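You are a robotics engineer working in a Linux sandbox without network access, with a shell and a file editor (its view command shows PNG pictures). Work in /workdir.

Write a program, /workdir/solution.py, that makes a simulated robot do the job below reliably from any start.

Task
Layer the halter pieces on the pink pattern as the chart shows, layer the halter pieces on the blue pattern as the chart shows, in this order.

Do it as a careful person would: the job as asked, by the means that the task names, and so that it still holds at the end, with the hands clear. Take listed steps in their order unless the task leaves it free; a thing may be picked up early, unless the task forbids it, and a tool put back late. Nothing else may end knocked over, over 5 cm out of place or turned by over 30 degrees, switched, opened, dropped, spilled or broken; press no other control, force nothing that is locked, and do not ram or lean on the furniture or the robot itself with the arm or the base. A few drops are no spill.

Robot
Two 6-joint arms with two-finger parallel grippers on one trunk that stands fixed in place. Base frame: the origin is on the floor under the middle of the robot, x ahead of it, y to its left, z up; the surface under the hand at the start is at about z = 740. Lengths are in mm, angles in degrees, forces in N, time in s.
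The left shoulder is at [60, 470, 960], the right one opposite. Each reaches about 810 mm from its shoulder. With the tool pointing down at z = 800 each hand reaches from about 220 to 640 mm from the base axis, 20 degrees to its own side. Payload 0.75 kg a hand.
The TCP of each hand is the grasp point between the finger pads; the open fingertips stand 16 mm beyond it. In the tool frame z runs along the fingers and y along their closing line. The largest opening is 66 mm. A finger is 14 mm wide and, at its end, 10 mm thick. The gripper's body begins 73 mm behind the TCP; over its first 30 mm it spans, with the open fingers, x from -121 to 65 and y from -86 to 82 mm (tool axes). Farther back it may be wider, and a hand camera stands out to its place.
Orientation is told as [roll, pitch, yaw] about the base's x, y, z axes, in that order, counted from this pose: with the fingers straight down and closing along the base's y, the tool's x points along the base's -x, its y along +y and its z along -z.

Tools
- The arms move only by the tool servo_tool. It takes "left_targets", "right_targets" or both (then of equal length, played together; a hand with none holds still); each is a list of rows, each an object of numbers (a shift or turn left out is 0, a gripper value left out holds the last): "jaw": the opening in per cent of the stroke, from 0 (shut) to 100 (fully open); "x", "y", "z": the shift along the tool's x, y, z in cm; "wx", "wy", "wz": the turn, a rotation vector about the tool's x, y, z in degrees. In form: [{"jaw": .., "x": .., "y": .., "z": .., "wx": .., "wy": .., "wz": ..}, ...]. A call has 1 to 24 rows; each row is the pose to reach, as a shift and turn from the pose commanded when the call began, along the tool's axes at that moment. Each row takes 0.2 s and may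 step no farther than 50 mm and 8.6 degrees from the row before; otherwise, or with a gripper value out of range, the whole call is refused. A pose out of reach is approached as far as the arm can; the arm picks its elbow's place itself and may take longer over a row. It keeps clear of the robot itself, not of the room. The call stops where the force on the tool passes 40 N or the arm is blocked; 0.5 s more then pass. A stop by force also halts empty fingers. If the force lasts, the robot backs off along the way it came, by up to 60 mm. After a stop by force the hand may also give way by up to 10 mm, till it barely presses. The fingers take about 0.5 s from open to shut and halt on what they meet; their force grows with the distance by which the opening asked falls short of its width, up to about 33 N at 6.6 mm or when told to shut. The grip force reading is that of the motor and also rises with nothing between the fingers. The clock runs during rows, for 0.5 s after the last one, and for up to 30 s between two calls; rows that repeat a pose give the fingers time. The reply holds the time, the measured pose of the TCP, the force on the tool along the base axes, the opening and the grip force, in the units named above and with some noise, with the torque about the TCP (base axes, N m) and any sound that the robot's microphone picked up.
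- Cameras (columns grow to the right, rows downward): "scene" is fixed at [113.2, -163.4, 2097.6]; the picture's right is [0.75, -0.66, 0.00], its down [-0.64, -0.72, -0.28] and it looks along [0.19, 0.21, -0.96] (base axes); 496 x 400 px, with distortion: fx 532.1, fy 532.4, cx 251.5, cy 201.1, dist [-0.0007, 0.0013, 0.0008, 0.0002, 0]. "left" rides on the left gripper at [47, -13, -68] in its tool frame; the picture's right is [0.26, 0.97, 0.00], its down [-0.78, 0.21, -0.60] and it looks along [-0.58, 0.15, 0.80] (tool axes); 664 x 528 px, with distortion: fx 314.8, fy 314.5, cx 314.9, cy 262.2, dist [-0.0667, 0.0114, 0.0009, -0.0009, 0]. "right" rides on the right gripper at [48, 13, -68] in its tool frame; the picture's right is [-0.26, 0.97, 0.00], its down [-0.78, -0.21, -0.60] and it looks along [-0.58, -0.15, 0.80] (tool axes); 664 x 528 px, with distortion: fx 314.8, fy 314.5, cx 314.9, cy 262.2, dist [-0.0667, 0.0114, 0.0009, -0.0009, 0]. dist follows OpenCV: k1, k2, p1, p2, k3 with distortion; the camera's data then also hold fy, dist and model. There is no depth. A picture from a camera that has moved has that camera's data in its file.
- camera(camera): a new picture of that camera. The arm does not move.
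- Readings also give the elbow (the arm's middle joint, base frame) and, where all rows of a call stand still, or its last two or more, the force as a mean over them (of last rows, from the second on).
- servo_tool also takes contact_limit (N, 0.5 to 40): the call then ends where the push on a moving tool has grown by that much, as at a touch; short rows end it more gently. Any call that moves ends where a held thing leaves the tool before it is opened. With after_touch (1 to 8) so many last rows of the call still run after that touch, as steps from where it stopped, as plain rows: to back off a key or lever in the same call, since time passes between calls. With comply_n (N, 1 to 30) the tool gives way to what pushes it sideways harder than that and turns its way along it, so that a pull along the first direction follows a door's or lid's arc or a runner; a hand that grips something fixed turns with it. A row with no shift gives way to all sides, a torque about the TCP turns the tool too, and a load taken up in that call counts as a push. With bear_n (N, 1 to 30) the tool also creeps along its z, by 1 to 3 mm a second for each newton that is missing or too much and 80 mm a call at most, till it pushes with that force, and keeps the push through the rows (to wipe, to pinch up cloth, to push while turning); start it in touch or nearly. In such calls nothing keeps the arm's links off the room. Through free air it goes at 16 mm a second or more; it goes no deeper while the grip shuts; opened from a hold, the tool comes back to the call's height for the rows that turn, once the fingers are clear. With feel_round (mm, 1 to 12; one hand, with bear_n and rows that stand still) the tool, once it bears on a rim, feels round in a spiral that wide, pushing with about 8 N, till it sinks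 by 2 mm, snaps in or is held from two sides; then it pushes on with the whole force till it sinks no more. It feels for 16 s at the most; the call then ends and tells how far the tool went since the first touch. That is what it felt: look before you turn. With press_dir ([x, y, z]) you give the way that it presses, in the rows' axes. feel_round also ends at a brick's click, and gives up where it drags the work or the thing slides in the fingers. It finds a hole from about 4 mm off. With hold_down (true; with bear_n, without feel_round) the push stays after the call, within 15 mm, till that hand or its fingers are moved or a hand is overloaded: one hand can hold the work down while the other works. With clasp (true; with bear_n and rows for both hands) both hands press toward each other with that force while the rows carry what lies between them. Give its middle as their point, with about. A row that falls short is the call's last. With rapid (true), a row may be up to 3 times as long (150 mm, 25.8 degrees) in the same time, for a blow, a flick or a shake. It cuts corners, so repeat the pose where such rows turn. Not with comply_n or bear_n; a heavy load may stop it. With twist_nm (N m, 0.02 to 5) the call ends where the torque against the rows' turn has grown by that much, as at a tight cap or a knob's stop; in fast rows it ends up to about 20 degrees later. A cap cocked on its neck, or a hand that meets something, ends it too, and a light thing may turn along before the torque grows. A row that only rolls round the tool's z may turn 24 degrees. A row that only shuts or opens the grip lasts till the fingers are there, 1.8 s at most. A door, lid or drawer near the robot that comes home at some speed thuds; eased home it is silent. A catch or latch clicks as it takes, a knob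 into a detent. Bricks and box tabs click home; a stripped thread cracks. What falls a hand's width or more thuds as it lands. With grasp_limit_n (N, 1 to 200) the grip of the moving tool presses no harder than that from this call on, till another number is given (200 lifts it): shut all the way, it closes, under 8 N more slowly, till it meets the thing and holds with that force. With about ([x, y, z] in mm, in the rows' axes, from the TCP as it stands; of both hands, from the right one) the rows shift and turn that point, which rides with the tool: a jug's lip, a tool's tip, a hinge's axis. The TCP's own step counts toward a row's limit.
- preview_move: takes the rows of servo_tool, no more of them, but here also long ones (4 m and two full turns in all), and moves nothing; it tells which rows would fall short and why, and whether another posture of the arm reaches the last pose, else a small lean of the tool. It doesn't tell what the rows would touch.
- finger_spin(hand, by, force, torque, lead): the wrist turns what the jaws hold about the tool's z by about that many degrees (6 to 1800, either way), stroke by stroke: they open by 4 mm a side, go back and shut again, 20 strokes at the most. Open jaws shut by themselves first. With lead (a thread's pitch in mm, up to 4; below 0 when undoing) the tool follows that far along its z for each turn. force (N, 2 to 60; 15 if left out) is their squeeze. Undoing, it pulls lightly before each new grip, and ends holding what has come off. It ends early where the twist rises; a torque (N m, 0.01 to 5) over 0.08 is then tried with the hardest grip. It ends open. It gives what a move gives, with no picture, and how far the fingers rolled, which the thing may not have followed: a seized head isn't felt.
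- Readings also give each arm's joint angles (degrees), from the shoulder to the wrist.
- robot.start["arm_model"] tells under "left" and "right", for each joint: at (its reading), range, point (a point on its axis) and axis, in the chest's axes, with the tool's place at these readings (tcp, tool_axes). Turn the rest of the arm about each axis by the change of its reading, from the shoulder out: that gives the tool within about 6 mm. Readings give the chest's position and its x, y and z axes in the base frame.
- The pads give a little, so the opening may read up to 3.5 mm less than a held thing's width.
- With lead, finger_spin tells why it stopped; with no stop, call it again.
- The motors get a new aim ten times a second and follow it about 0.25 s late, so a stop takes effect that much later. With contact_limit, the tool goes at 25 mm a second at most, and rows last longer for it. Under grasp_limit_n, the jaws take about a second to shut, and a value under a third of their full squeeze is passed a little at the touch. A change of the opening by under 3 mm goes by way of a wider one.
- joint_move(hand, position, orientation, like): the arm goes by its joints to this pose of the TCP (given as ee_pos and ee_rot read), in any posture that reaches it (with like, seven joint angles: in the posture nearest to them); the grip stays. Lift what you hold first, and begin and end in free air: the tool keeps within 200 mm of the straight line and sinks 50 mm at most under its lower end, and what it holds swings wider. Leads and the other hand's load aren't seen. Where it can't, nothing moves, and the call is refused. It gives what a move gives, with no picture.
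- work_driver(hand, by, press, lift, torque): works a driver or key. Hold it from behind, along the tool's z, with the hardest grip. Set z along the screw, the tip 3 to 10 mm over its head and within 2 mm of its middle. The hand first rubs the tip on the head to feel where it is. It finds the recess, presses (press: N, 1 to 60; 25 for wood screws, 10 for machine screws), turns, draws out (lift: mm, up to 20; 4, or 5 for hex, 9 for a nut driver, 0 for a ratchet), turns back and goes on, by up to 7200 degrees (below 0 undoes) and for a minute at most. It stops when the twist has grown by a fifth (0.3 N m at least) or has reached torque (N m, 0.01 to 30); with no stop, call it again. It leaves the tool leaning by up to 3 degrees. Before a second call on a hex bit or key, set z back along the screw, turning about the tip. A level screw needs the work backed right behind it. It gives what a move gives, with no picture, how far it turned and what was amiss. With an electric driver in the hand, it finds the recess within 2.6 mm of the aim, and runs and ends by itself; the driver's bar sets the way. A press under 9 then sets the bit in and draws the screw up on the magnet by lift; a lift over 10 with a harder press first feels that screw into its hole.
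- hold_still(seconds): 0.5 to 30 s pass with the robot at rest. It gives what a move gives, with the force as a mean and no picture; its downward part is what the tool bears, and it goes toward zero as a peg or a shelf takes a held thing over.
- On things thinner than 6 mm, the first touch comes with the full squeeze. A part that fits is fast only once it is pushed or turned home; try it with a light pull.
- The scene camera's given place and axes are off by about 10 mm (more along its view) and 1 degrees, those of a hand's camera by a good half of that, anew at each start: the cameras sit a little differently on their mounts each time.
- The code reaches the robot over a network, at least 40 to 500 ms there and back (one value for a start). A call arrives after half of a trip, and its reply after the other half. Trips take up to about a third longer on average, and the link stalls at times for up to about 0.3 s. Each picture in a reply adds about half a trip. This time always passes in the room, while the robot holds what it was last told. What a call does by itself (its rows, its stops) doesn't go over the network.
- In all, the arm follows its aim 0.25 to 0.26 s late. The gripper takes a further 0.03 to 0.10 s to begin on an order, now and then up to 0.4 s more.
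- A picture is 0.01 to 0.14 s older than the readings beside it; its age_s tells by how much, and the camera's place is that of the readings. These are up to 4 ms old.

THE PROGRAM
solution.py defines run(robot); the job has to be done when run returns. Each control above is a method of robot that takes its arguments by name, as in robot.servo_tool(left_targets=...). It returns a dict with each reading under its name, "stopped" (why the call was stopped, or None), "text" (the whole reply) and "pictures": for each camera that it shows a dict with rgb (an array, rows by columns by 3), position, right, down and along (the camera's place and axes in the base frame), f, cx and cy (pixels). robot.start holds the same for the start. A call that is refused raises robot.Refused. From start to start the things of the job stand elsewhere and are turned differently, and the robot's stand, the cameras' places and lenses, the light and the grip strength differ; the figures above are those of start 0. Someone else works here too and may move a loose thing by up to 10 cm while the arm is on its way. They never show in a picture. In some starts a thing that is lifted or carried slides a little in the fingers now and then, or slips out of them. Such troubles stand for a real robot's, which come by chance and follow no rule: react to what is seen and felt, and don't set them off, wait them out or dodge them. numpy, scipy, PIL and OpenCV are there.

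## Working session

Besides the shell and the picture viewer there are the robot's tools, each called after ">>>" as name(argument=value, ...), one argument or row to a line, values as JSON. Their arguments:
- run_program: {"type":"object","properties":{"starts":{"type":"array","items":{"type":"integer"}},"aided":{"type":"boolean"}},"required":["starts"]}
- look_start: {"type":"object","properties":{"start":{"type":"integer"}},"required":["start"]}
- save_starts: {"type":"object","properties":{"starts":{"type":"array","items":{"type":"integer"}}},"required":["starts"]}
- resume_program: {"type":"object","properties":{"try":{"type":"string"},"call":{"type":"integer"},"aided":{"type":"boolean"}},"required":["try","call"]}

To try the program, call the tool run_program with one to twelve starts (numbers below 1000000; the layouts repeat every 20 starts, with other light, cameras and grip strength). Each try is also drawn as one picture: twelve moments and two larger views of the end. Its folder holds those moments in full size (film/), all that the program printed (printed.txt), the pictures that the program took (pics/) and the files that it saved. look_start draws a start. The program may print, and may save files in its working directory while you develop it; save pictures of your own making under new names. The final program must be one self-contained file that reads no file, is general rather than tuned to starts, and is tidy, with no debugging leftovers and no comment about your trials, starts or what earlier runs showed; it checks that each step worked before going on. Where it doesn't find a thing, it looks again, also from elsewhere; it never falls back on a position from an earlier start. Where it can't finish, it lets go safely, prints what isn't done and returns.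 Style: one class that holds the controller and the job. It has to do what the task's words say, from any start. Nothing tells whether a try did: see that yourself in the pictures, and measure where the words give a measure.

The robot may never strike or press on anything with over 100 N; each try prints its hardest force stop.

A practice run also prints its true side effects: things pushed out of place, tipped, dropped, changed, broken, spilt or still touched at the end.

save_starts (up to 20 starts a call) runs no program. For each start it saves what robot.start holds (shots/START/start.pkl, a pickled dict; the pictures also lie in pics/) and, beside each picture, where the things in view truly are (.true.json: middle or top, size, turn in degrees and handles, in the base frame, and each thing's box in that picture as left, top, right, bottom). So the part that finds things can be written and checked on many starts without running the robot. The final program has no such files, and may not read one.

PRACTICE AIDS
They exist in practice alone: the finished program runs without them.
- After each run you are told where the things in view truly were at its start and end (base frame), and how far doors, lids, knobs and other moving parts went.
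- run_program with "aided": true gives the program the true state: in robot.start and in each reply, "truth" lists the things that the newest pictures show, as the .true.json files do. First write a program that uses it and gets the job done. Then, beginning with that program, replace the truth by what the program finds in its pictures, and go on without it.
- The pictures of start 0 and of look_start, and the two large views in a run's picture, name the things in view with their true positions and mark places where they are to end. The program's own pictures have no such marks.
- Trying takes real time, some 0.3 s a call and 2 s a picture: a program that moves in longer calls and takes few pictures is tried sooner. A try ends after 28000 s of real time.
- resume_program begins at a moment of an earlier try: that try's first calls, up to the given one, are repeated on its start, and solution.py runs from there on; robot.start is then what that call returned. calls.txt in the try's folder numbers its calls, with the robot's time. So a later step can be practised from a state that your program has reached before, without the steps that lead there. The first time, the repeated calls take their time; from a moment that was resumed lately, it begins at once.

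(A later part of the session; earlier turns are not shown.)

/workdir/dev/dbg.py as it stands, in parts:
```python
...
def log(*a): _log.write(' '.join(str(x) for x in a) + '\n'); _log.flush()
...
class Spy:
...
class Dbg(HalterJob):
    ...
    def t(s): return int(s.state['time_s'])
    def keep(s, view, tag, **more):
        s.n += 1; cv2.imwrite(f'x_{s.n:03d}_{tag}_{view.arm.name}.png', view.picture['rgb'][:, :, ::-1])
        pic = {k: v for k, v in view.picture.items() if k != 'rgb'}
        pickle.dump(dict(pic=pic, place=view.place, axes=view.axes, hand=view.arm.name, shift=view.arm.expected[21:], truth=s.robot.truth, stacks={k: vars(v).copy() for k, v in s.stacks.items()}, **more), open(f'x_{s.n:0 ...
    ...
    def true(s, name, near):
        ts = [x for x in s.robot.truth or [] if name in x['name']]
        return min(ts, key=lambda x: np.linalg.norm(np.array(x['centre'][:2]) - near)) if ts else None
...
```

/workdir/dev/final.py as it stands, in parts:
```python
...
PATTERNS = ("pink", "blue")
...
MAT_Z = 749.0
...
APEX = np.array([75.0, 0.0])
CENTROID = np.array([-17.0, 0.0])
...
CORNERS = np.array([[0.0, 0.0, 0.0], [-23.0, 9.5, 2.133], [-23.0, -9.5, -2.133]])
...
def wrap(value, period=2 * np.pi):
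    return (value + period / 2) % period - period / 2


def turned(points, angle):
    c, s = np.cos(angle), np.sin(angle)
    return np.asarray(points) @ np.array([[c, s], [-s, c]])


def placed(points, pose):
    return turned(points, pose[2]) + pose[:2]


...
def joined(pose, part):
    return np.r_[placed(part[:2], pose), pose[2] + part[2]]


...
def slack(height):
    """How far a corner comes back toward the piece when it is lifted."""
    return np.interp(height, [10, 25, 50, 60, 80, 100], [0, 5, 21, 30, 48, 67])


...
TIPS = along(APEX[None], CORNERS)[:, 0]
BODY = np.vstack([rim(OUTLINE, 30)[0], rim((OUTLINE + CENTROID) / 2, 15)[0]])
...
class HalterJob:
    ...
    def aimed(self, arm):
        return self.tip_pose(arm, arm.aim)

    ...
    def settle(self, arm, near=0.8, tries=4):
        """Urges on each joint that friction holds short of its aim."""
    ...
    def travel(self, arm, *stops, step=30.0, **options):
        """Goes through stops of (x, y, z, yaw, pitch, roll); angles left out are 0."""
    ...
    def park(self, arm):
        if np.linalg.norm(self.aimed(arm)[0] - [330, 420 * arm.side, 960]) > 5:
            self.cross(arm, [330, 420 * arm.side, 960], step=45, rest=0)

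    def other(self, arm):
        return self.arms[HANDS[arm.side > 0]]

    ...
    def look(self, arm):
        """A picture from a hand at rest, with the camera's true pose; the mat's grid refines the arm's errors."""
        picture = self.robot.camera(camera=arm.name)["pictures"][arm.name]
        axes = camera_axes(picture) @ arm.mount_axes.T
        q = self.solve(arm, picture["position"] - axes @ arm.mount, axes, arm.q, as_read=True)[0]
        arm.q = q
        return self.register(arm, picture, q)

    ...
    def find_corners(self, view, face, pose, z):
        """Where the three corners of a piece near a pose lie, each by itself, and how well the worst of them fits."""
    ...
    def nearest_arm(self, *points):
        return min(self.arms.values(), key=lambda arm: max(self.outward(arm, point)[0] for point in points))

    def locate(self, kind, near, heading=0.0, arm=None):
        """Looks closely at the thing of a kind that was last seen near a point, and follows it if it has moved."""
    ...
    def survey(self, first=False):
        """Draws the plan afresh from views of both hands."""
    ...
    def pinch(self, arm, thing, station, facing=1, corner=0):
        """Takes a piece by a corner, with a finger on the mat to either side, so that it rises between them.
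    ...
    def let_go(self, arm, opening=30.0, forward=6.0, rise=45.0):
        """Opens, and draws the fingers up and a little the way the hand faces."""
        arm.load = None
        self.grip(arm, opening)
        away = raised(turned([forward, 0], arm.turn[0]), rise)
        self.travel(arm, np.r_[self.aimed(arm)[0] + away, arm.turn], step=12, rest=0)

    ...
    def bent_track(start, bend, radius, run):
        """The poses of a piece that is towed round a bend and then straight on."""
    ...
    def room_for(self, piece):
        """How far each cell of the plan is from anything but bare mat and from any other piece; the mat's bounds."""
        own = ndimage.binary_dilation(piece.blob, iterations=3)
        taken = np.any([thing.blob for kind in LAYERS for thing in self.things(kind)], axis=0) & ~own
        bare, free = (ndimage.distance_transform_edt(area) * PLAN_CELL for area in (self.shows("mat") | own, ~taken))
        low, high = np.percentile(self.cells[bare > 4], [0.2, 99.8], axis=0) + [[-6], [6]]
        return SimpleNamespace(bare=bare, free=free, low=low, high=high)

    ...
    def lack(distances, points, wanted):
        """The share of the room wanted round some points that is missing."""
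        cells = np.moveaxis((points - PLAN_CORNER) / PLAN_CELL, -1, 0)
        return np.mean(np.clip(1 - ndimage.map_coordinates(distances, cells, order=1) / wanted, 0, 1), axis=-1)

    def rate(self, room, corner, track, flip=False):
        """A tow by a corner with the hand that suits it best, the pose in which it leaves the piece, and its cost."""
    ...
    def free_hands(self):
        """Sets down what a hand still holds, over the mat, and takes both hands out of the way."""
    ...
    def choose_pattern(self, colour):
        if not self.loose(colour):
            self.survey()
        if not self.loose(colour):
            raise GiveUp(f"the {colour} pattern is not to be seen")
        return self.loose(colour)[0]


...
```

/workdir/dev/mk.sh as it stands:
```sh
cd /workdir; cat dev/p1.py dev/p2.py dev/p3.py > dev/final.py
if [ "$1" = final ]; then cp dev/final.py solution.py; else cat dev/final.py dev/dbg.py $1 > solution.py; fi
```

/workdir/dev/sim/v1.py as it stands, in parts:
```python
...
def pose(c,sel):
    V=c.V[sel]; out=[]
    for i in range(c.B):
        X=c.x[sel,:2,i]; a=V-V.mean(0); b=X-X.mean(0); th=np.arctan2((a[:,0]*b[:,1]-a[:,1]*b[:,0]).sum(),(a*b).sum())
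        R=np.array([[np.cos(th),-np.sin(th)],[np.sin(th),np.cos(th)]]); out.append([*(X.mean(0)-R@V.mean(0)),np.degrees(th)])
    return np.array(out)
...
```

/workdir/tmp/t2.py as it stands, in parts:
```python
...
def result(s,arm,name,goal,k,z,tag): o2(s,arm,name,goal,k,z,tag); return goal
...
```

View /workdir/tmp/a.png

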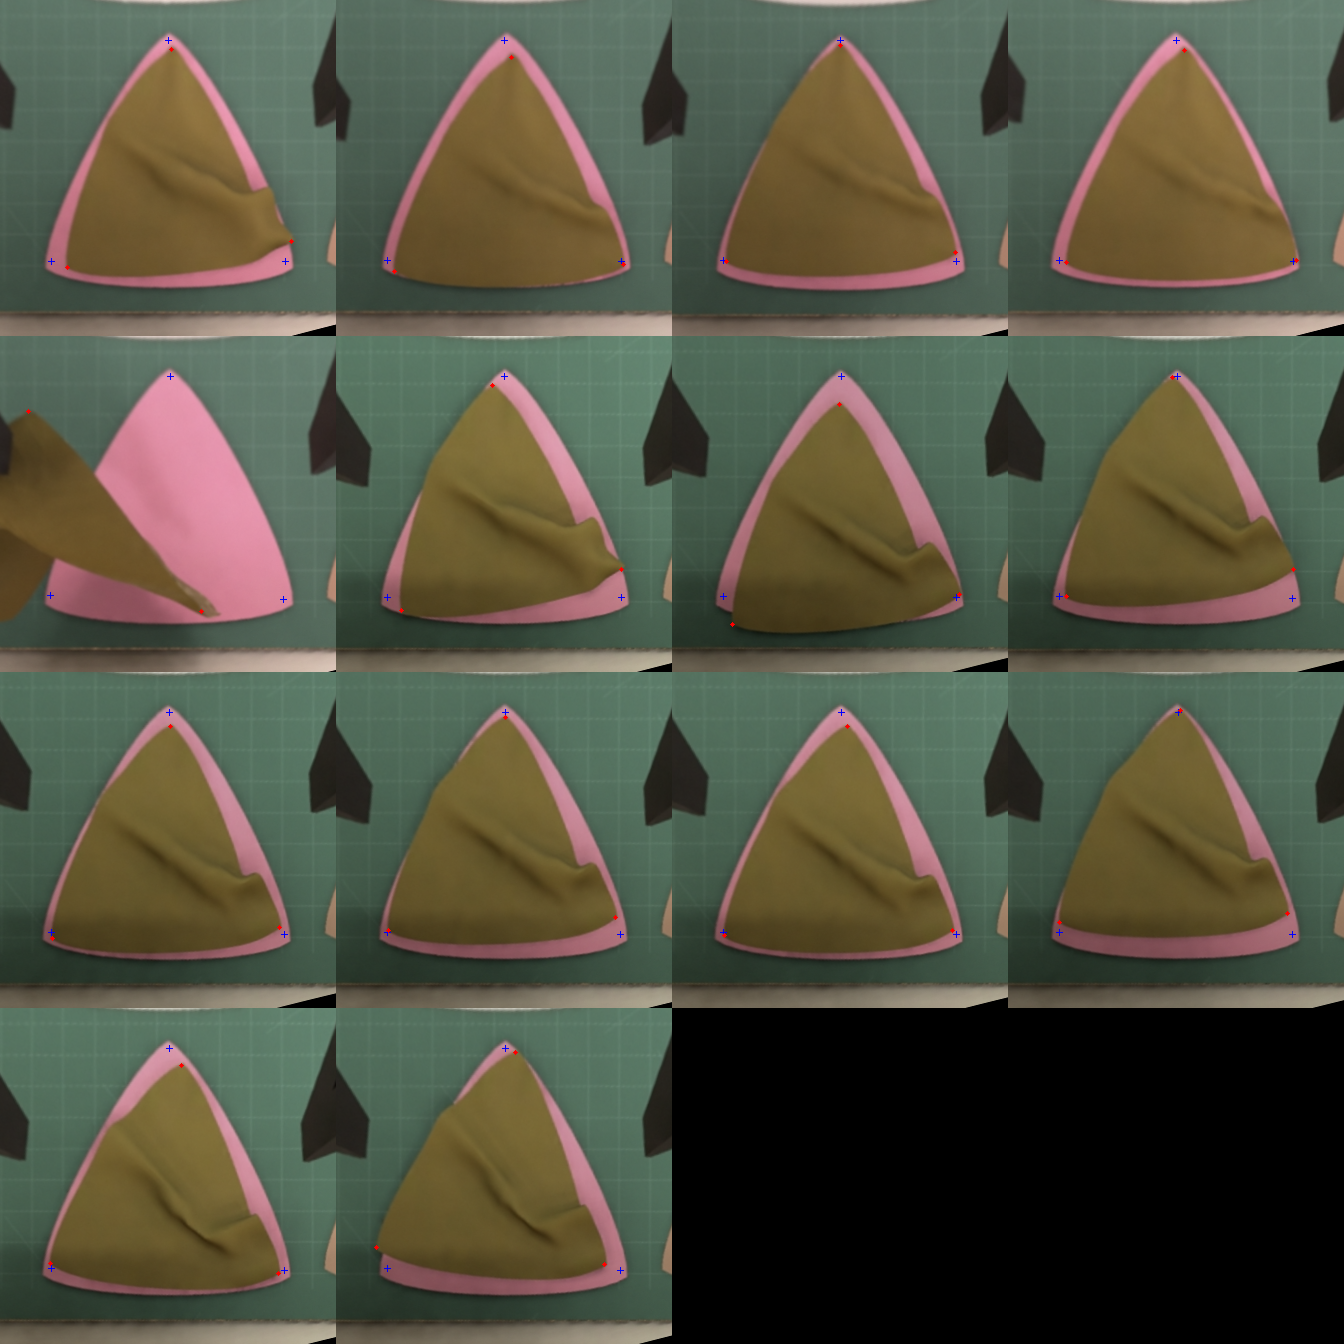

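```bash
cd /workdir; for i in 1 2 3 4 5 6 7 8; do echo "== e$i"; grep -vE '^\s*$' dev/e$i.py | cut -c1-170 | head -24; done | head -190
```

```text
== e1
def run(robot):
    b = B(robot); h='left'
    print(type(robot.start['truth'])); 
    r=b.go(h, [471,293,900], rpy2R([0,0,0]))
    print(r['text']); print(r.keys())
    b.go('right', [400,60,860], rpy2R([0,0,80]))
    r=b.cam('right'); print(r['text']); truth(r,['mesh'])
    b.cam('left')
    b.go(h, [471,293,790], None, jaw=60)
    b.cam('left'); b.cam('right')
    r=b.go(h, [471,293,740], None, step=5, contact_limit=5)
    print(r['text'])
    b.cam('left'); b.cam('right')
    r=b.play(h, [(*b.cmd[h],60)]*4+[(*b.cmd[h],0)]*4, bear_n=5); b.show(h,'pinch'); print(r['text'])
    b.cam('left'); r=b.cam('right');truth(r,['mesh'])
    b.cmd[h]=b.pose(h)
    b.go(h, b.cmd[h][0]+[0,0,40], None, step=10)
    b.cam('left'); r=b.cam('right');truth(r,['mesh'])
    b.go(h, b.cmd[h][0]+[0,0,70], None, step=10)
    b.cam('left'); r=b.cam('right');truth(r,['mesh'])
    b.go(h, b.cmd[h][0]+[0,0,-108], None, step=10)
    b.cam('left'); r=b.cam('right');truth(r,['mesh'])
    b.go(h, jaw=60)
    b.go(h, b.cmd[h][0]+[0,0,100], None, step=20)
== e2
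def run(robot):
    b = B(robot); log=[]
    def prev(h,p,R):
        p0,Rc=b.cmd[h]; d=Rc.T@(np.array(p)-p0)/10; w=Rot.from_matrix(Rc.T@R).as_rotvec(degrees=True)
        r=robot.preview_move(**{h+'_targets':[dict(x=float(d[0]),y=float(d[1]),z=float(d[2]),wx=float(w[0]),wy=float(w[1]),wz=float(w[2]))]})
        print('PREV',h,p,R2rpy(R),r['text'].replace('\n',' | ')[:400], [k for k in r.keys()])
    for x in (240,200,180,160):
        for yaw in (0,-60,90):
            prev('left',[x,250,766],rpy2R([0,0,yaw]))
    prev('left',[600,-100,766],rpy2R([0,0,0]))
    def rec(h,pic):
        e=dict(h=h,cmd=b.cmd[h],read={k:v for k,v in b.last.items() if k not in('pictures','truth')})
        if pic: r=b.cam(h); e['pic']=r['pictures'][h]; e['read2']={k:v for k,v in r.items() if k not in('pictures','truth')}
        log.append(e)
    b.go('right',[300,-470,1000],rpy2R([0,0,0]))
    h='left'
    for p,rpy in [([350,330,900],[0,0,0]),([330,260,800],[0,0,30]),([430,250,820],[0,0,-60]),([430,100,800],[0,0,40]),([300,60,900],[0,0,40]),([300,60,790],[0,0,-30]),
                  ([300,-80,800],[-20,-5,30]),([450,-20,800],[-25,-20,0]),([420,150,950],[0,0,-90]),([330,350,800],[0,0,-90]),([260,250,800],[0,0,30]),([330,200,790],[0,2
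        b.go(h,p,rpy2R(rpy)); rec(h,True)
    b.go(h,[330,200,830],rpy2R([0,0,0])); rec(h,False)
    for d in [[0,0,-5]]*4+[[0,0,5]]*6+[[3,0,0]]*5+[[-3,0,0]]*5+[[0,3,0]]*5+[[0,-3,0]]*5:
        b.go(h,b.cmd[h][0]+d); rec(h,False)
    rec(h,True)
    for k in range(3):
== e3
def run(robot):
    s = X(robot); L, Rr = s.arms['left'], s.arms['right']
    pk = np.array(s.T('pink')['centre'][:2])
    s.calib(L, pk + [60, 60])
    s.calib(Rr, pk + [60, -400])
    s.move(Rr, [pk[0]+10, pk[1]-260, 830], tool_axes(D(85), D(-62)), rest=1); s.show(Rr, 'obs')
    s.move(L, [pk[0]+10, pk[1], 900], tool_axes(0, D(8)), rest=2); v = s.look(L)
    pat, miss = s.fit_outline(v, OUTLINE*PATTERN_SCALE, [*pk, 0], 753, spans=(20,10,5,2.5,1.5,1.5)); print('pattern', pat, np.degrees(pat[2]), (np.abs(miss)<1).sum()); of
    top = 753
    for name, k, ang in (('gold', 0, np.pi), ('mesh', 0, 0.0), ('lining', 0, 0.0)):
        print('=====', name)
        c = np.array(s.T(name, k)['centre'][:2]) + off; pose = np.r_[c - turned(WEIGHT_CENTRE, ang), ang]
        s.move(L, raised(placed(CORNERS[0], pose), 900), tool_axes(D(-90)))
        w, tail = 20, 6
        pose, g, u, R = s.pinch(L, pose, 0, D(-90), tail + w/2, w, name=name)
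        s.path(L, [raised(g - u*15, 790), raised(g - u*100, 880), raised(g - u*110, 915)], R, rest=1); s.show(L, 'hung')
        u2 = turned([1, 0], pat[2]); end = placed([75 - tail - w, 0], pat); far = placed([-75, 0], pat)
        s.path(L, [raised(far + u2*0, 915)], R, step=25, rest=3); s.show(L, 'over')
        s.snap('right', name+'hang', [name]); s.snap('left', name+'hang')
        s.path(L, [raised(far, top+128), raised(far + u2*60, top+85)], R, step=8, rest=1); s.show(L, 'half')
        s.snap('right', name+'half', [name])
        s.path(L, [raised(end - u2*15, top+25), raised(end, top+6)], R, step=8, rest=1); s.settle(L); s.show(L, 'down')
        s.snap('right', name+'down', [name]); s.snap('left', name+'down')
        s.follow(L, [s.aimed(L)]*4, jaw=[6, 12, 20, 30], rest=1); s.show(L, 'opened')
== e4
def run(robot):
    s = X(robot); L, Rr = s.arms['left'], s.arms['right']
    pk = np.array(s.T('pink')['centre'][:2])
    s.calib(L, pk + [60, 60])
    s.move(Rr, [pk[0]+10, pk[1]-200, 830], tool_axes(D(85), D(-62)), rest=1); s.show(Rr, 'obs')
    s.move(L, [pk[0]+10, pk[1], 900], tool_axes(0, D(8)), rest=2); v = s.look(L)
    pat, miss = s.fit_outline(v, OUTLINE*PATTERN_SCALE, [*pk, 0], 753, spans=(20,10,5,2.5,1.5,1.5)); print('pattern', pat, np.degrees(pat[2]), (np.abs(miss)<1).sum()); of
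    top = 753
    for name, k, ang, tests in (('gold', 0, np.pi, [(30, 8), (40, 8), (50, 10), (60, 15)]), ('mesh', 0, 0.0, [(30, 15), (40, 15), (50, 15), (60, 15)])):
        print('=====', name)
        c = np.array(s.T(name, k)['centre'][:2]) + off; pose = np.r_[c - turned(WEIGHT_CENTRE, ang), ang]
        s.move(L, raised(placed(CORNERS[0], pose), 900), tool_axes(D(-90)))
        for w, tail in tests:
            print('-- test', w, tail)
            pose, g, u, R = s.pinch(L, pose, 0, D(-90), tail + w/2, w, name=name, press=2)
            st = s.path(L, [raised(g - u*10, 780)], R, rest=1); s.show(L, 'lifted')
            if s.state['left_opening'] > 0.7: break
        s.path(L, [raised(g - u*100, 880), raised(g - u*110, 915)], R, rest=1); s.show(L, 'hung')
        u2 = turned([1, 0], pat[2]); end = placed([75 - tail - w, 0], pat); far = placed([-75, 0], pat); length = 150 - tail - w
        s.path(L, [raised(far + u2*0, 915)], R, step=25, rest=3); s.show(L, 'over')
        s.snap('right', name+'hang', [name]); s.snap('left', name+'hang')
        s.path(L, [raised(far, top+length+3), raised(far + u2*length*0.5, top+length*0.7)], R, step=8, rest=1); s.show(L, 'half')
        s.snap('right', name+'half', [name])
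        s.path(L, [raised(end - u2*15, top+25), raised(end, top+6)], R, step=8, rest=1); s.show(L, 'down')
== e5
def run(robot):
    s = X(Spy(robot)); L, Rr = s.arms['left'], s.arms['right']
    pk = np.array(s.T('pink')['centre'][:2])
    s.calib(L, pk + [60, 60])
    s.move(Rr, [pk[0]+10, pk[1]-200, 850], tool_axes(D(85), D(-55)), rest=1)
    s.move(L, [pk[0]+10, pk[1], 900], tool_axes(0, D(8)), rest=2); v = s.look(L)
    pat, miss = s.fit_outline(v, OUTLINE*PATTERN_SCALE, [*pk, 0], 753, spans=(20,10,5,2.5,1.5,1.5)); print('pattern', pat); s.off = pat[:2]-pk
    near, z = np.array(s.T('gold')['centre'][:2]), 751
    tests = [(36, 8), (40, 15), (36, 0), (45, 8)]
    k = variant(robot, 4); tests = tests[k:] + tests[:k]
    pose, top = s.locate(L, 'gold', near, z)
    for w, tail in tests:
        print('== test', w, tail)
        u = turned([1, 0], pose[2]); g = placed([75 - tail - w/2, 0], pose); R = tool_axes(wrap(pose[2], np.pi) - D(90))
        if not s.pinch(L, g, R, w, z):
            s.move(L, raised(g, z+30), jaw=w); pose, top = s.locate(L, 'gold', near, z, 'missed'); continue
        s.snap('left', 'pinched', ['gold'])
        length = 150 - tail - w
        s.path(L, [raised(g - u*15, z+40), raised(g - u*length*0.9, z+length), raised(g - u*length, z+length+35)], R, rest=1); s.show(L, 'hung')
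        a = 0.0 if abs(wrap(pose[2])) > 1.5 else np.pi
        target = np.r_[pat[:2], a]; u2 = turned([1, 0], a); R = tool_axes(-D(90)); z = 755
        end = placed([75 - tail - w, 0], target); far = placed([-75, 0], target)
        s.move(L, raised(far, z+length+35), R, step=25, rest=3)
        s.snap('right', 'hang', ['gold']); s.snap('left', 'hang')
== e6
def run(robot):
    s = X(Spy(robot)); L, Rr = s.arms['left'], s.arms['right']
    rng = np.random.default_rng(int(robot.start['pictures']['left']['rgb'].sum()))
    pk = np.array(s.T('pink')['centre'][:2]); bl = np.array(s.T('blue')['centre'][:2])
    s.calib(L, pk + [60, 60]); s.calib(Rr, bl + [60, -60])
    s.move(Rr, [bl[0]+10, bl[1], 900], tool_axes(0, D(8)), rest=2); v = s.look(Rr)
    pat, miss = s.fit_outline(v, OUTLINE*PATTERN_SCALE, [*bl, 0], 753, spans=(20,10,5,2.5,1.5,1.5)); s.off = pat[:2]-bl
    def take(arm, name, k, corner, out, tests):
        near = np.array(s.T(name, k)['centre'][:2])
        for w, tail, F in tests:
            pose, top = s.locate(arm, name, near - [30*(near[0] > 450), 0], 751)
            if top > 752: return None
            c = placed(CORNERS[corner], pose); u = unit(c - placed(WEIGHT_CENTRE, pose)) if out is None else np.array(out)
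            g = c - unit(c - placed(WEIGHT_CENTRE, pose))*(tail + w/2); yaw = wrap(np.arctan2(u[1], u[0]) - D(90) + arm.side*D(45), np.pi) - arm.side*D(45)
            print('== pinch', name, k, 'w', w, 'tail', tail, 'F', F)
            ok, z = s.pinch(arm, g, tool_axes(yaw), w, 751, F)
            if ok: return pose, g, u, tool_axes(yaw), w, tail, z
            s.move(arm, raised(g, z+30), jaw=w)
    def small():
        return [(int(rng.choice([24, 28, 32])), int(rng.choice([-3, 2, 8])), int(rng.choice([3, 8]))), (34, 6, 6), (42, 12, 6)]
    def release(arm, d, z, sweep):
        p, R = s.aimed(arm); d = raised(d, 0)
        if sweep:
            s.follow(arm, [(p + d*k, R) for k in (3, 7, 12, 18, 26, 34, 42, 50)], jaw=[5, 10, 16, 24, 30, 30, 30, 30], rest=1)
== e7
def experiment(robot):
    s = X(Spy(robot)); L, Rr = s.arms['left'], s.arms['right']
    rng = np.random.default_rng(int(robot.start['pictures']['left']['rgb'].sum()))
    pk = np.array(s.T('pink')['centre'][:2]); bl = np.array(s.T('blue')['centre'][:2])
    s.calib(L, pk + [60, 60]); s.calib(Rr, bl + [60, -60])
    def top(arm, name, near):
        s.snap(arm.name, 'after')
        t = [x for x in s.robot.truth if name in x['name'] and np.linalg.norm(np.array(x['centre'][:2]) - near) < 80]
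        return t[0]['top_z'] if t else 0
    for arm, name, k in ((L, 'gold', 0), (Rr, 'mesh', 1), (Rr, 'lining', 1), (Rr, 'lining', 0)):
        near = np.array(s.T(name, k)['centre'][:2]); R = tool_axes(-arm.side*D(90)); h = arm.name
        pose, tz = s.locate(arm, name, near - [30*(near[0] > 450), 0], 751)
        u = turned([1, 0], pose[2]); v = turned([0, 1], pose[2]); c = placed(CORNERS[0], pose)
        s.move(arm, raised(c - u*15 + v*40, 800), R, jaw=30, rest=0)
        mat = s.sink(arm, c - u*15 + v*40, R, 749, 740, 1)
        s.move(arm, raised(c - u*15 + v*40, 765), rest=0)
        cl = s.sink(arm, c - u*45, R, 749, 740, 1); print('LEVEL', name, round(mat, 1), round(cl - mat, 1))
        s.move(arm, raised(c - u*45, 780), rest=1)
        for n in range(4):
            w = int(rng.choice([28, 34, 40])); tail = int(rng.choice([-4, 6, 14])); hh = rng.choice([-1, 0.3, 0.8, 1.3]); to = rng.choice([0, 1.0])
            g = c - u*(tail + w/2)
            s.move(arm, raised(g, 780), R, jaw=w, rest=0)
            z = s.sink(arm, g, R, mat, mat + hh if hh > 0 else 740, 1 if hh > 0 else 2)
            s.grip(arm, [to]); 
== e8
def experiment(robot):
    s = X(Spy(robot)); L, Rr = s.arms['left'], s.arms['right']
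    rng = np.random.default_rng(int(robot.start['pictures']['left']['rgb'].sum()))
    pk = np.array(s.T('pink')['centre'][:2]); bl = np.array(s.T('blue')['centre'][:2])
    s.calib(L, pk + [60, 60]); s.calib(Rr, bl + [60, -60])
    for arm, name, k in ((L, 'gold', 0), (Rr, 'mesh', 1), (Rr, 'lining', 1), (Rr, 'lining', 0)):
        near = np.array(s.T(name, k)['centre'][:2]); h = arm.name; R = tool_axes(0)
        for st in rng.permutation([10, 16, 24]):
            pose, tz = s.locate(arm, name, near - [30*(near[0] > 450), 0], 751)
            if tz > 752: break
            u = turned([1, 0], pose[2]); g = placed([75 - st, 0], pose); w = min(66, 2*np.interp(st+6, 75-HALF_OUTLINE[:11, 0], HALF_OUTLINE[:11, 1]) + 12)
            s.move(arm, raised(g, 790), R, jaw=w, rest=0); z = s.land(arm, g, R, 749)
            s.grip(arm, [0]); s.grip(arm, [0]); o1 = s.state[h+'_opening'], s.state[h+'_grasp_force']
            s.snap(h, f'{name}{st}shut', [name])
```

```bash
cd /workdir; cat > dev/e24.py <<'E'


class Ex(Dbg):
    def discard(s, kind, near, to):
        piece = s.locate(kind, near); arm = s.nearest_arm(placed(APEX, piece.pose), to); s.park(s.other(arm))
        s.pinch(arm, piece, 8.0); p = s.aimed(arm)[0]
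        s.travel(arm, np.r_[p[0] - 60, p[1], 920], np.r_[to[0] - 60, to[1], 920], np.r_[to[0] + 40, to[1], 790], step=35, rest=0); s.let_go(arm)
    def pick_tow(s, piece, flip):
        room, tows = s.room_for(piece), []
        for corner in (0, 1, -1):
            for bend, run in itertools.product(np.radians([-40, -20, 0, 20, 40]), (0, 30, 60, 90, 120) if flip else (30, 60, 90)):
                if not flip and 90 * abs(bend) + run < 60: continue
                tow = s.rate(room, corner, s.bent_track(joined(piece.pose, CORNERS[corner]), bend, 90, run), flip)
                tow.cost += 500 * s.lack(room.bare, placed(BODY, tow.result), 5) + 0.8 * np.linalg.norm(placed(CENTROID, tow.result) - s.centre) + 25 * (corner == 0 and not flip)
                tows.append(tow)
        return min(tows, key=lambda t: t.cost)
    def trial(s, piece, tow, v):
        arm, track, f = tow.arm, tow.track, tow.facing
        s.park(s.other(arm)); hold = s.pinch(arm, piece, station=7.0, facing=f, corner=tow.corner)
        yaw, pitch, _ = arm.turn; yaw -= wrap(yaw - track[0, 2] - (f < 0) * np.pi) + track[0, 2]; g = hold.at[0]
        def at(pose, back, z, lean=0): return np.r_[placed([g - back, hold.at[1]], pose), MAT_Z + z, yaw + pose[2], pitch - f * np.radians(lean)]
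        h, lean = (42, 30) if v == 'E' else (36, 0)
        if v in 'DEF': s.travel(arm, *[at(track[0], *p) for p in ((25, 25), (60, 45, 10), (90, 50, 20), (50, 50, (20 + lean) / 2))], step=11, rest=0)
        s.travel(arm, *[at(pose, slack(h), h, lean) for pose in track[::2]], step=11, rest=2)
        end = track[-1]
        if v in 'BCF':
            s.keep(s.look(arm), 'pre' + v)
            s.travel(arm, *[at(end, *p) for p in ((45, 60, 10), (115 if v == 'C' else 85, 58, 20), (45, 55, 15), (16, 36, 5))], step=10, rest=2)
        s.settle(arm); s.let_go(arm, opening=16, forward=0)
    def run(s):
        s.rng = np.random.default_rng(int(s.robot.start['pictures']['left']['rgb'].sum()))
        s.survey(first=True); pink, blue = (s.choose_pattern(c).middle for c in PATTERNS); mid = (pink + blue) / 2; s.centre = mid + [120, 0]
        s.discard('lining', mid, blue - [0, 150]); s.discard('lining', blue + [176, 0], blue - [0, 150]); s.discard('mesh', pink + [176, 0], pink + [0, 150])
        near, heading, last, order = mid + [210, 0], np.pi, None, list('BDCEFA'); k = s.rng.integers(6)
        while True:
            piece = s.locate('gold', near, heading); t = s.true('gold', piece.middle); flat = t['top_z'] < 759 and piece.fit > 0.6
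            if last:
                tow, v = last; c = CORNERS[-tow.corner if tow.flip else tow.corner]; want = joined(tow.result, c)
                corners, _ = s.find_corners(s.cur, piece.face, piece.pose, 750.4)
                e = turned(corners - placed(TIPS, tow.result), -want[2]).round().astype(int)[[(tow.corner * (-1 if tow.flip else 1) + i) % 3 for i in range(3)]].tolist() if corners is not None else None
                log(f"TRIAL {v} c{tow.corner} f{tow.facing} top {t['top_z']:.0f} fit {piece.fit:.2f} {piece.face[:3]} {e} pic {s.n}")
            if t['top_z'] > 800 or piece.share < 0.7: log('LOST'); return
            tow = s.pick_tow(piece, not flat)
            try:
                if flat: k += 1; s.trial(piece, tow, order[k % 6]); last = tow, order[k % 6]
                else: s.tow(piece, tow, None); last = tow, 'flip'
                near, heading = placed(CENTROID, tow.result), tow.result[2]
            except GiveUp as e:
                s.free_hands(); last = None; near, heading = piece.middle, piece.pose[2]
LIMIT = 600
def run(robot):
    try: Ex(Spy(robot)).run()
    except TimeoutError: pass
    except Exception: log(traceback.format_exc()[-700:])
E
sh dev/mk.sh dev/e24.py; cat tmp/t.py; sed -n 1,200p dev/fake.py | cut -c1-200 | head -120
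```

```text
import sys, os, time; sys.path[:0]=['/workdir','/workdir/dev']
d = f'/workdir/tmp/w{sys.argv[1]}'; os.system(f'rm -rf {d}; mkdir -p {d}'); os.chdir(d)
import solution as m, fake, numpy as np
r=fake.Fake(int(sys.argv[1]),m)
m.HalterJob.find_fingertips=lambda *a:1
t0=time.time(); m.run(r); print(open('log.txt').read()); print(r.t, r.calls, r.pics, time.time()-t0)
"""A kinematic stand-in for the robot with flat synthetic pictures, to catch plain errors before a run."""
import pickle, sys, copy, numpy as np, os, json, glob, cv2
from scipy.spatial.transform import Rotation
class Fake:
    class Refused(Exception): pass
    def __init__(s, n, mod):
        s.start = pickle.load(open(f'/workdir/shots/{n}/start.pkl', 'rb')); s.m = m = mod; s.j = mod.HalterJob(s); s.state = dict(s.start); s.t = 0; s.calls = 0; s.pics = 0
        s.truth = json.load(open(glob.glob(f'/workdir/shots/{n}/pics/*scene*.true.json')[0]))['things']; s.start.setdefault('stopped', None)
        s.cmd = {h: s.j.read_pose(h) for h in ('left', 'right')}; s.q = {h: s.j.arms[h].home for h in s.cmd}; s.jaw = {h: 100 for h in s.cmd}; s.held = {h: None for h in s.cmd}
        s.b = b = np.array([t for t in s.truth if 'board' in t['name']][0]['centre'][:2]); s.items = []
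        for kind, face, off, ang in [('pink', 'pink', (-88, 173), 0), ('blue', 'blue', (-88, -173), 0), ('gold', 'glitter', (-88, 346), np.pi), ('gold', 'glitter', (88, 0), np.pi), ('mesh', 'mesh', (8
                                     ('lining', 'lining', (-88, 0), 0), ('lining', 'lining', (88, -173), 0), ('cup', 'cup', (88, 346), 0), ('cup', 'cup', (88, -346), 0)]:
            s.items.append(dict(kind=kind, face=face, pose=np.r_[b + off, ang], up=False))
        s.dirs = {}
    def tip(s, h): p, R = s.cmd[h]; return p + R @ s.m.TIP
    def step(s, h, before):
        m = s.m; it = s.held[h]; tip = s.tip(h)
        if it is None: return
        if it['kind'] == 'cup':
            yaw = np.arctan2(*(-s.cmd[h][1][1::-1, 0])); a = yaw + it['rel']; it['pose'] = np.r_[tip[:2] - m.turned(it['at'], a), a]; return
        if tip[2] > 880: it['up'] = True; return
        if it['up']:
            if tip[0] < 200: return
            if tip[2] < 800: it['up'] = False; it['pose'] = np.r_[tip[:2] - [it['at'][0] - 15, -4], 0.03]
            return
        if it['face'] == 'glitter':
            loc = m.within(tip[:2], it['pose'])
            if loc[0] < -110: it['face'] = 'plain'; it['pose'] = np.r_[m.placed([-160, 0], it['pose']), it['pose'][2] + np.pi]; s.held[h] = None; return
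        L = it['at'][0] + 45 - np.interp(tip[2] - 752, [10, 25, 50, 60, 200], [0, 5, 21, 29, 29]); ax = m.placed(m.AXLE, it['pose']); d = tip[:2] - ax
        if np.linalg.norm(d) > L and m.within(tip[:2], it['pose'])[0] > -30:
            a = np.arctan2(d[1], d[0]); ax = tip[:2] - L*m.unit(d); it['pose'] = np.r_[ax - m.turned(m.AXLE, a), a]
    def servo_tool(s, left_targets=None, right_targets=None, **o):
        m = s.m; s.calls += 1
        h = 'left' if left_targets else 'right'; rows = left_targets or right_targets; p0, R0 = s.cmd[h]; arm = s.j.arms[h]; assert len(rows) <= 24
        last = p0, R0
        for r in rows:
            json.dumps(r)
            p = p0 + R0 @ (10*np.array([r.get(k, 0) for k in 'xyz'])); R = R0 @ m.rotation(np.radians([r.get('w' + k, 0) for k in 'xyz'])); s.t += 0.2
            assert np.linalg.norm(p - last[0]) <= 50 and np.degrees(np.linalg.norm(m.rotvec(last[1].T @ R))) < 8.6; last = p, R
            s.q[h] = s.j.solve(arm, p, R, s.q[h], as_read=True)[0]; jaw = r.get('jaw', 0); assert 0 <= jaw <= 100.0001
            b = s.tip(h); s.cmd[h] = p, R; s.step(h, b)
            if jaw < 1 and s.jaw[h] >= 1:
                for it in s.items[:1:-1]:
                    if np.linalg.norm(m.placed(m.APEX*m.SIZES[it['kind']], it['pose']) - s.tip(h)[:2]) < 25:
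                        s.held[h] = it; it['at'] = m.within(s.tip(h)[:2], it['pose']); it['rel'] = it['pose'][2] - np.arctan2(*(-R[1::-1, 0])); s.items = [x for x in s.items if x is not it] + [it]; br
            if jaw >= 1: s.held[h] = None
            s.jaw[h] = jaw
        s.t += 0.8; st = dict(s.state); low = max(0, 749 - (p + 16*R[:, 2])[2]); p = p + [0, 0, low]; s.real = {**getattr(s, 'real', {}), h: (p, R)}
        st.update({h + '_ee_pos': p.tolist(), h + '_ee_rot': Rotation.from_matrix(R @ m.DOWNWARD).as_euler('xyz', degrees=True).tolist(), h + '_opening': max(1.5, jaw*0.66), h + '_grasp_force': 25. if
                   h + '_joint angles': np.degrees(np.insert(s.q[h], 2, 0)).tolist(), 'time_s': s.t, 'stopped': None, 'text': ''}); s.state = st; return st
    def texture(s):
        m = s.m; k = 2; tex = np.zeros((1000*k, 1600*k, 3), np.uint8); tex[:] = (150, 140, 130); px = lambda P: np.rint(((np.asarray(P) - [0, -800])*k)[..., ::-1]*8).astype(np.int32)
        mat = np.array([86., 114, 100]); cv2.fillPoly(tex, [px(s.b + np.array([[-185, -440], [185, -440], [185, 440], [-185, 440]]))], mat.tolist(), shift=3)
        for x in np.arange(-9, 10)*19.95: cv2.line(tex, tuple(px(s.b + [x, -438]).tolist()), tuple(px(s.b + [x, 438]).tolist()), (mat*1.3).tolist(), 2, cv2.LINE_AA, 3)
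        for y in np.arange(-21, 22)*19.96: cv2.line(tex, tuple(px(s.b + [-183, y]).tolist()), tuple(px(s.b + [183, y]).tolist()), (mat*1.3).tolist(), 2, cv2.LINE_AA, 3)
        for it in s.items:
            if it['up']: continue
            rg, bg, g, _ = m.TONES[it['face']]; col = (mat + 5)*np.exp([rg + g, g, bg + g]) - 5
            cv2.fillPoly(tex, [px(m.placed(m.OUTLINE*m.SIZES[it['kind']], it['pose']))], np.minimum(col, 255).tolist(), shift=3)
        return tex
    def camera(s, camera):
        m = s.m; s.pics += 1; pic = dict(s.start['pictures'][camera])
        arm = s.j.arms[camera]; p, R = getattr(s, 'real', {}).get(camera, s.cmd[camera]); A = R @ arm.mount_axes; at = p + R @ arm.mount
        if camera not in s.dirs: s.dirs[camera] = m.rays(pic, np.stack(np.meshgrid(np.arange(664), np.arange(528)), -1)).reshape(528, 664, 3)
        d = s.dirs[camera] @ A.T; hit = at + d*((749 - at[2])/np.minimum(d[..., 2:], -1e-3))
        rgb = cv2.remap(cv2.GaussianBlur(s.texture(), (0, 0), 1), ((hit[..., 1] + 800)*2).astype(np.float32), (hit[..., 0]*2).astype(np.float32), cv2.INTER_LINEAR, borderValue=(150, 140, 130))
        pic.update(position=at, right=A[:, 0], down=A[:, 1], along=A[:, 2], rgb=rgb)
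        truth = [dict(name=it['kind'], centre=[*m.placed(m.CENTROID*(it['kind'] not in m.PATTERNS), it['pose']).round(), 750], top_z=750, yaw=0) for it in s.items]
        return dict(pictures={camera: pic}, truth=truth)
    def preview_move(s, **k): return dict(text='every row is in reach')
    def joint_move(s, hand, position, orientation, like=None):
        s.cmd[hand] = np.array(position), Rotation.from_euler('xyz', orientation, degrees=True).as_matrix() @ s.m.DOWNWARD
        return s.servo_tool(**{hand + '_targets': [{'jaw': s.jaw[hand]}]})
```

```bash
cd /workdir; sed -i 's/^LIMIT = 600/LIMIT = 300/' solution.py; OMP_NUM_THREADS=1 timeout 500 python tmp/t.py 1 | tail -30; sh dev/mk.sh dev/e24.py
```

```text
survey 48 [8, 8] [array([0., 0.]), array([0., 0.])] gold2 mesh2 lini2 cup2 pink1 blue1
 see lining r [311.8 -29.8] -0.0 fit 0.99 1.00 t48
  pinch r [-9.1 -1.5] h -0.0 pitch 0.0 skew 0.0 o 1.5 lands 1 stops 0
 see lining r [ 487.7 -202.8] 0.0 fit 0.99 1.00 t73
  pinch r [-10.   -1.1] h -0.0 pitch 0.0 skew 0.0 o 1.5 lands 1 stops 0
 see mesh l [487.7 142.8] -0.0 fit 0.98 1.00 t99
  pinch l [-10.    1.9] h -0.4 pitch -6.0 skew 0.0 o 1.5 lands 1 stops 0
 see glitter r [487.5 -30.1] 180.0 fit 0.99 1.00 t126
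  pinch r [-5.7  1.7] h -0.0 pitch 0.0 skew 0.0 o 1.5 lands 1 stops 0
  release miss [-0.5 -0.8 -1.5] o 1.5
 see glitter r [399.1 -31.1] 179.8 fit 0.99 1.00 t164
TRIAL A c0 f1 top 750 fit 0.99 gli [[-2, 1], [-1, 1], [-2, 1]] pic 7
  pinch r [-6.7 -1.8] h -0.0 pitch 0.0 skew 0.0 o 1.5 lands 1 stops 0
  release miss [-0.  0. -0.] o 1.5
 see glitter r [399.3 -30.9] 179.8 fit 0.99 1.00 t198
TRIAL B c1 f1 top 750 fit 0.99 gli [[-60, 0], [-60, 0], [-60, 0]] pic 10
  pinch r [-6.7 -1.9] h -0.0 pitch 0.0 skew 0.0 o 1.5 lands 1 stops 0
  release miss [ 0.  -1.4 -1.5] o 1.5
 see glitter r [399.3 -30.9] 179.8 fit 0.99 1.00 t238
TRIAL D c1 f1 top 750 fit 0.99 gli [[-60, -1], [-60, 0], [-60, 0]] pic 12
  pinch r [-6.7 -1.9] h -0.0 pitch 0.0 skew 0.0 o 1.5 lands 1 stops 0
  release miss [-0.  0. -0.] o 1.5
 see glitter r [399.3 -30.9] 179.8 fit 0.99 1.00 t276
TRIAL C c1 f1 top 750 fit 0.99 gli [[-60, 0], [-60, 0], [-60, 0]] pic 15
  pinch r [-6.7 -1.9] h 0.0 pitch 0.0 skew 0.0 o 1.5 lands 1 stops 0
  release miss [ 0.6 -1.5 -1.4] o 1.5

316.39999999999594 176 40 43.51224422454834
```

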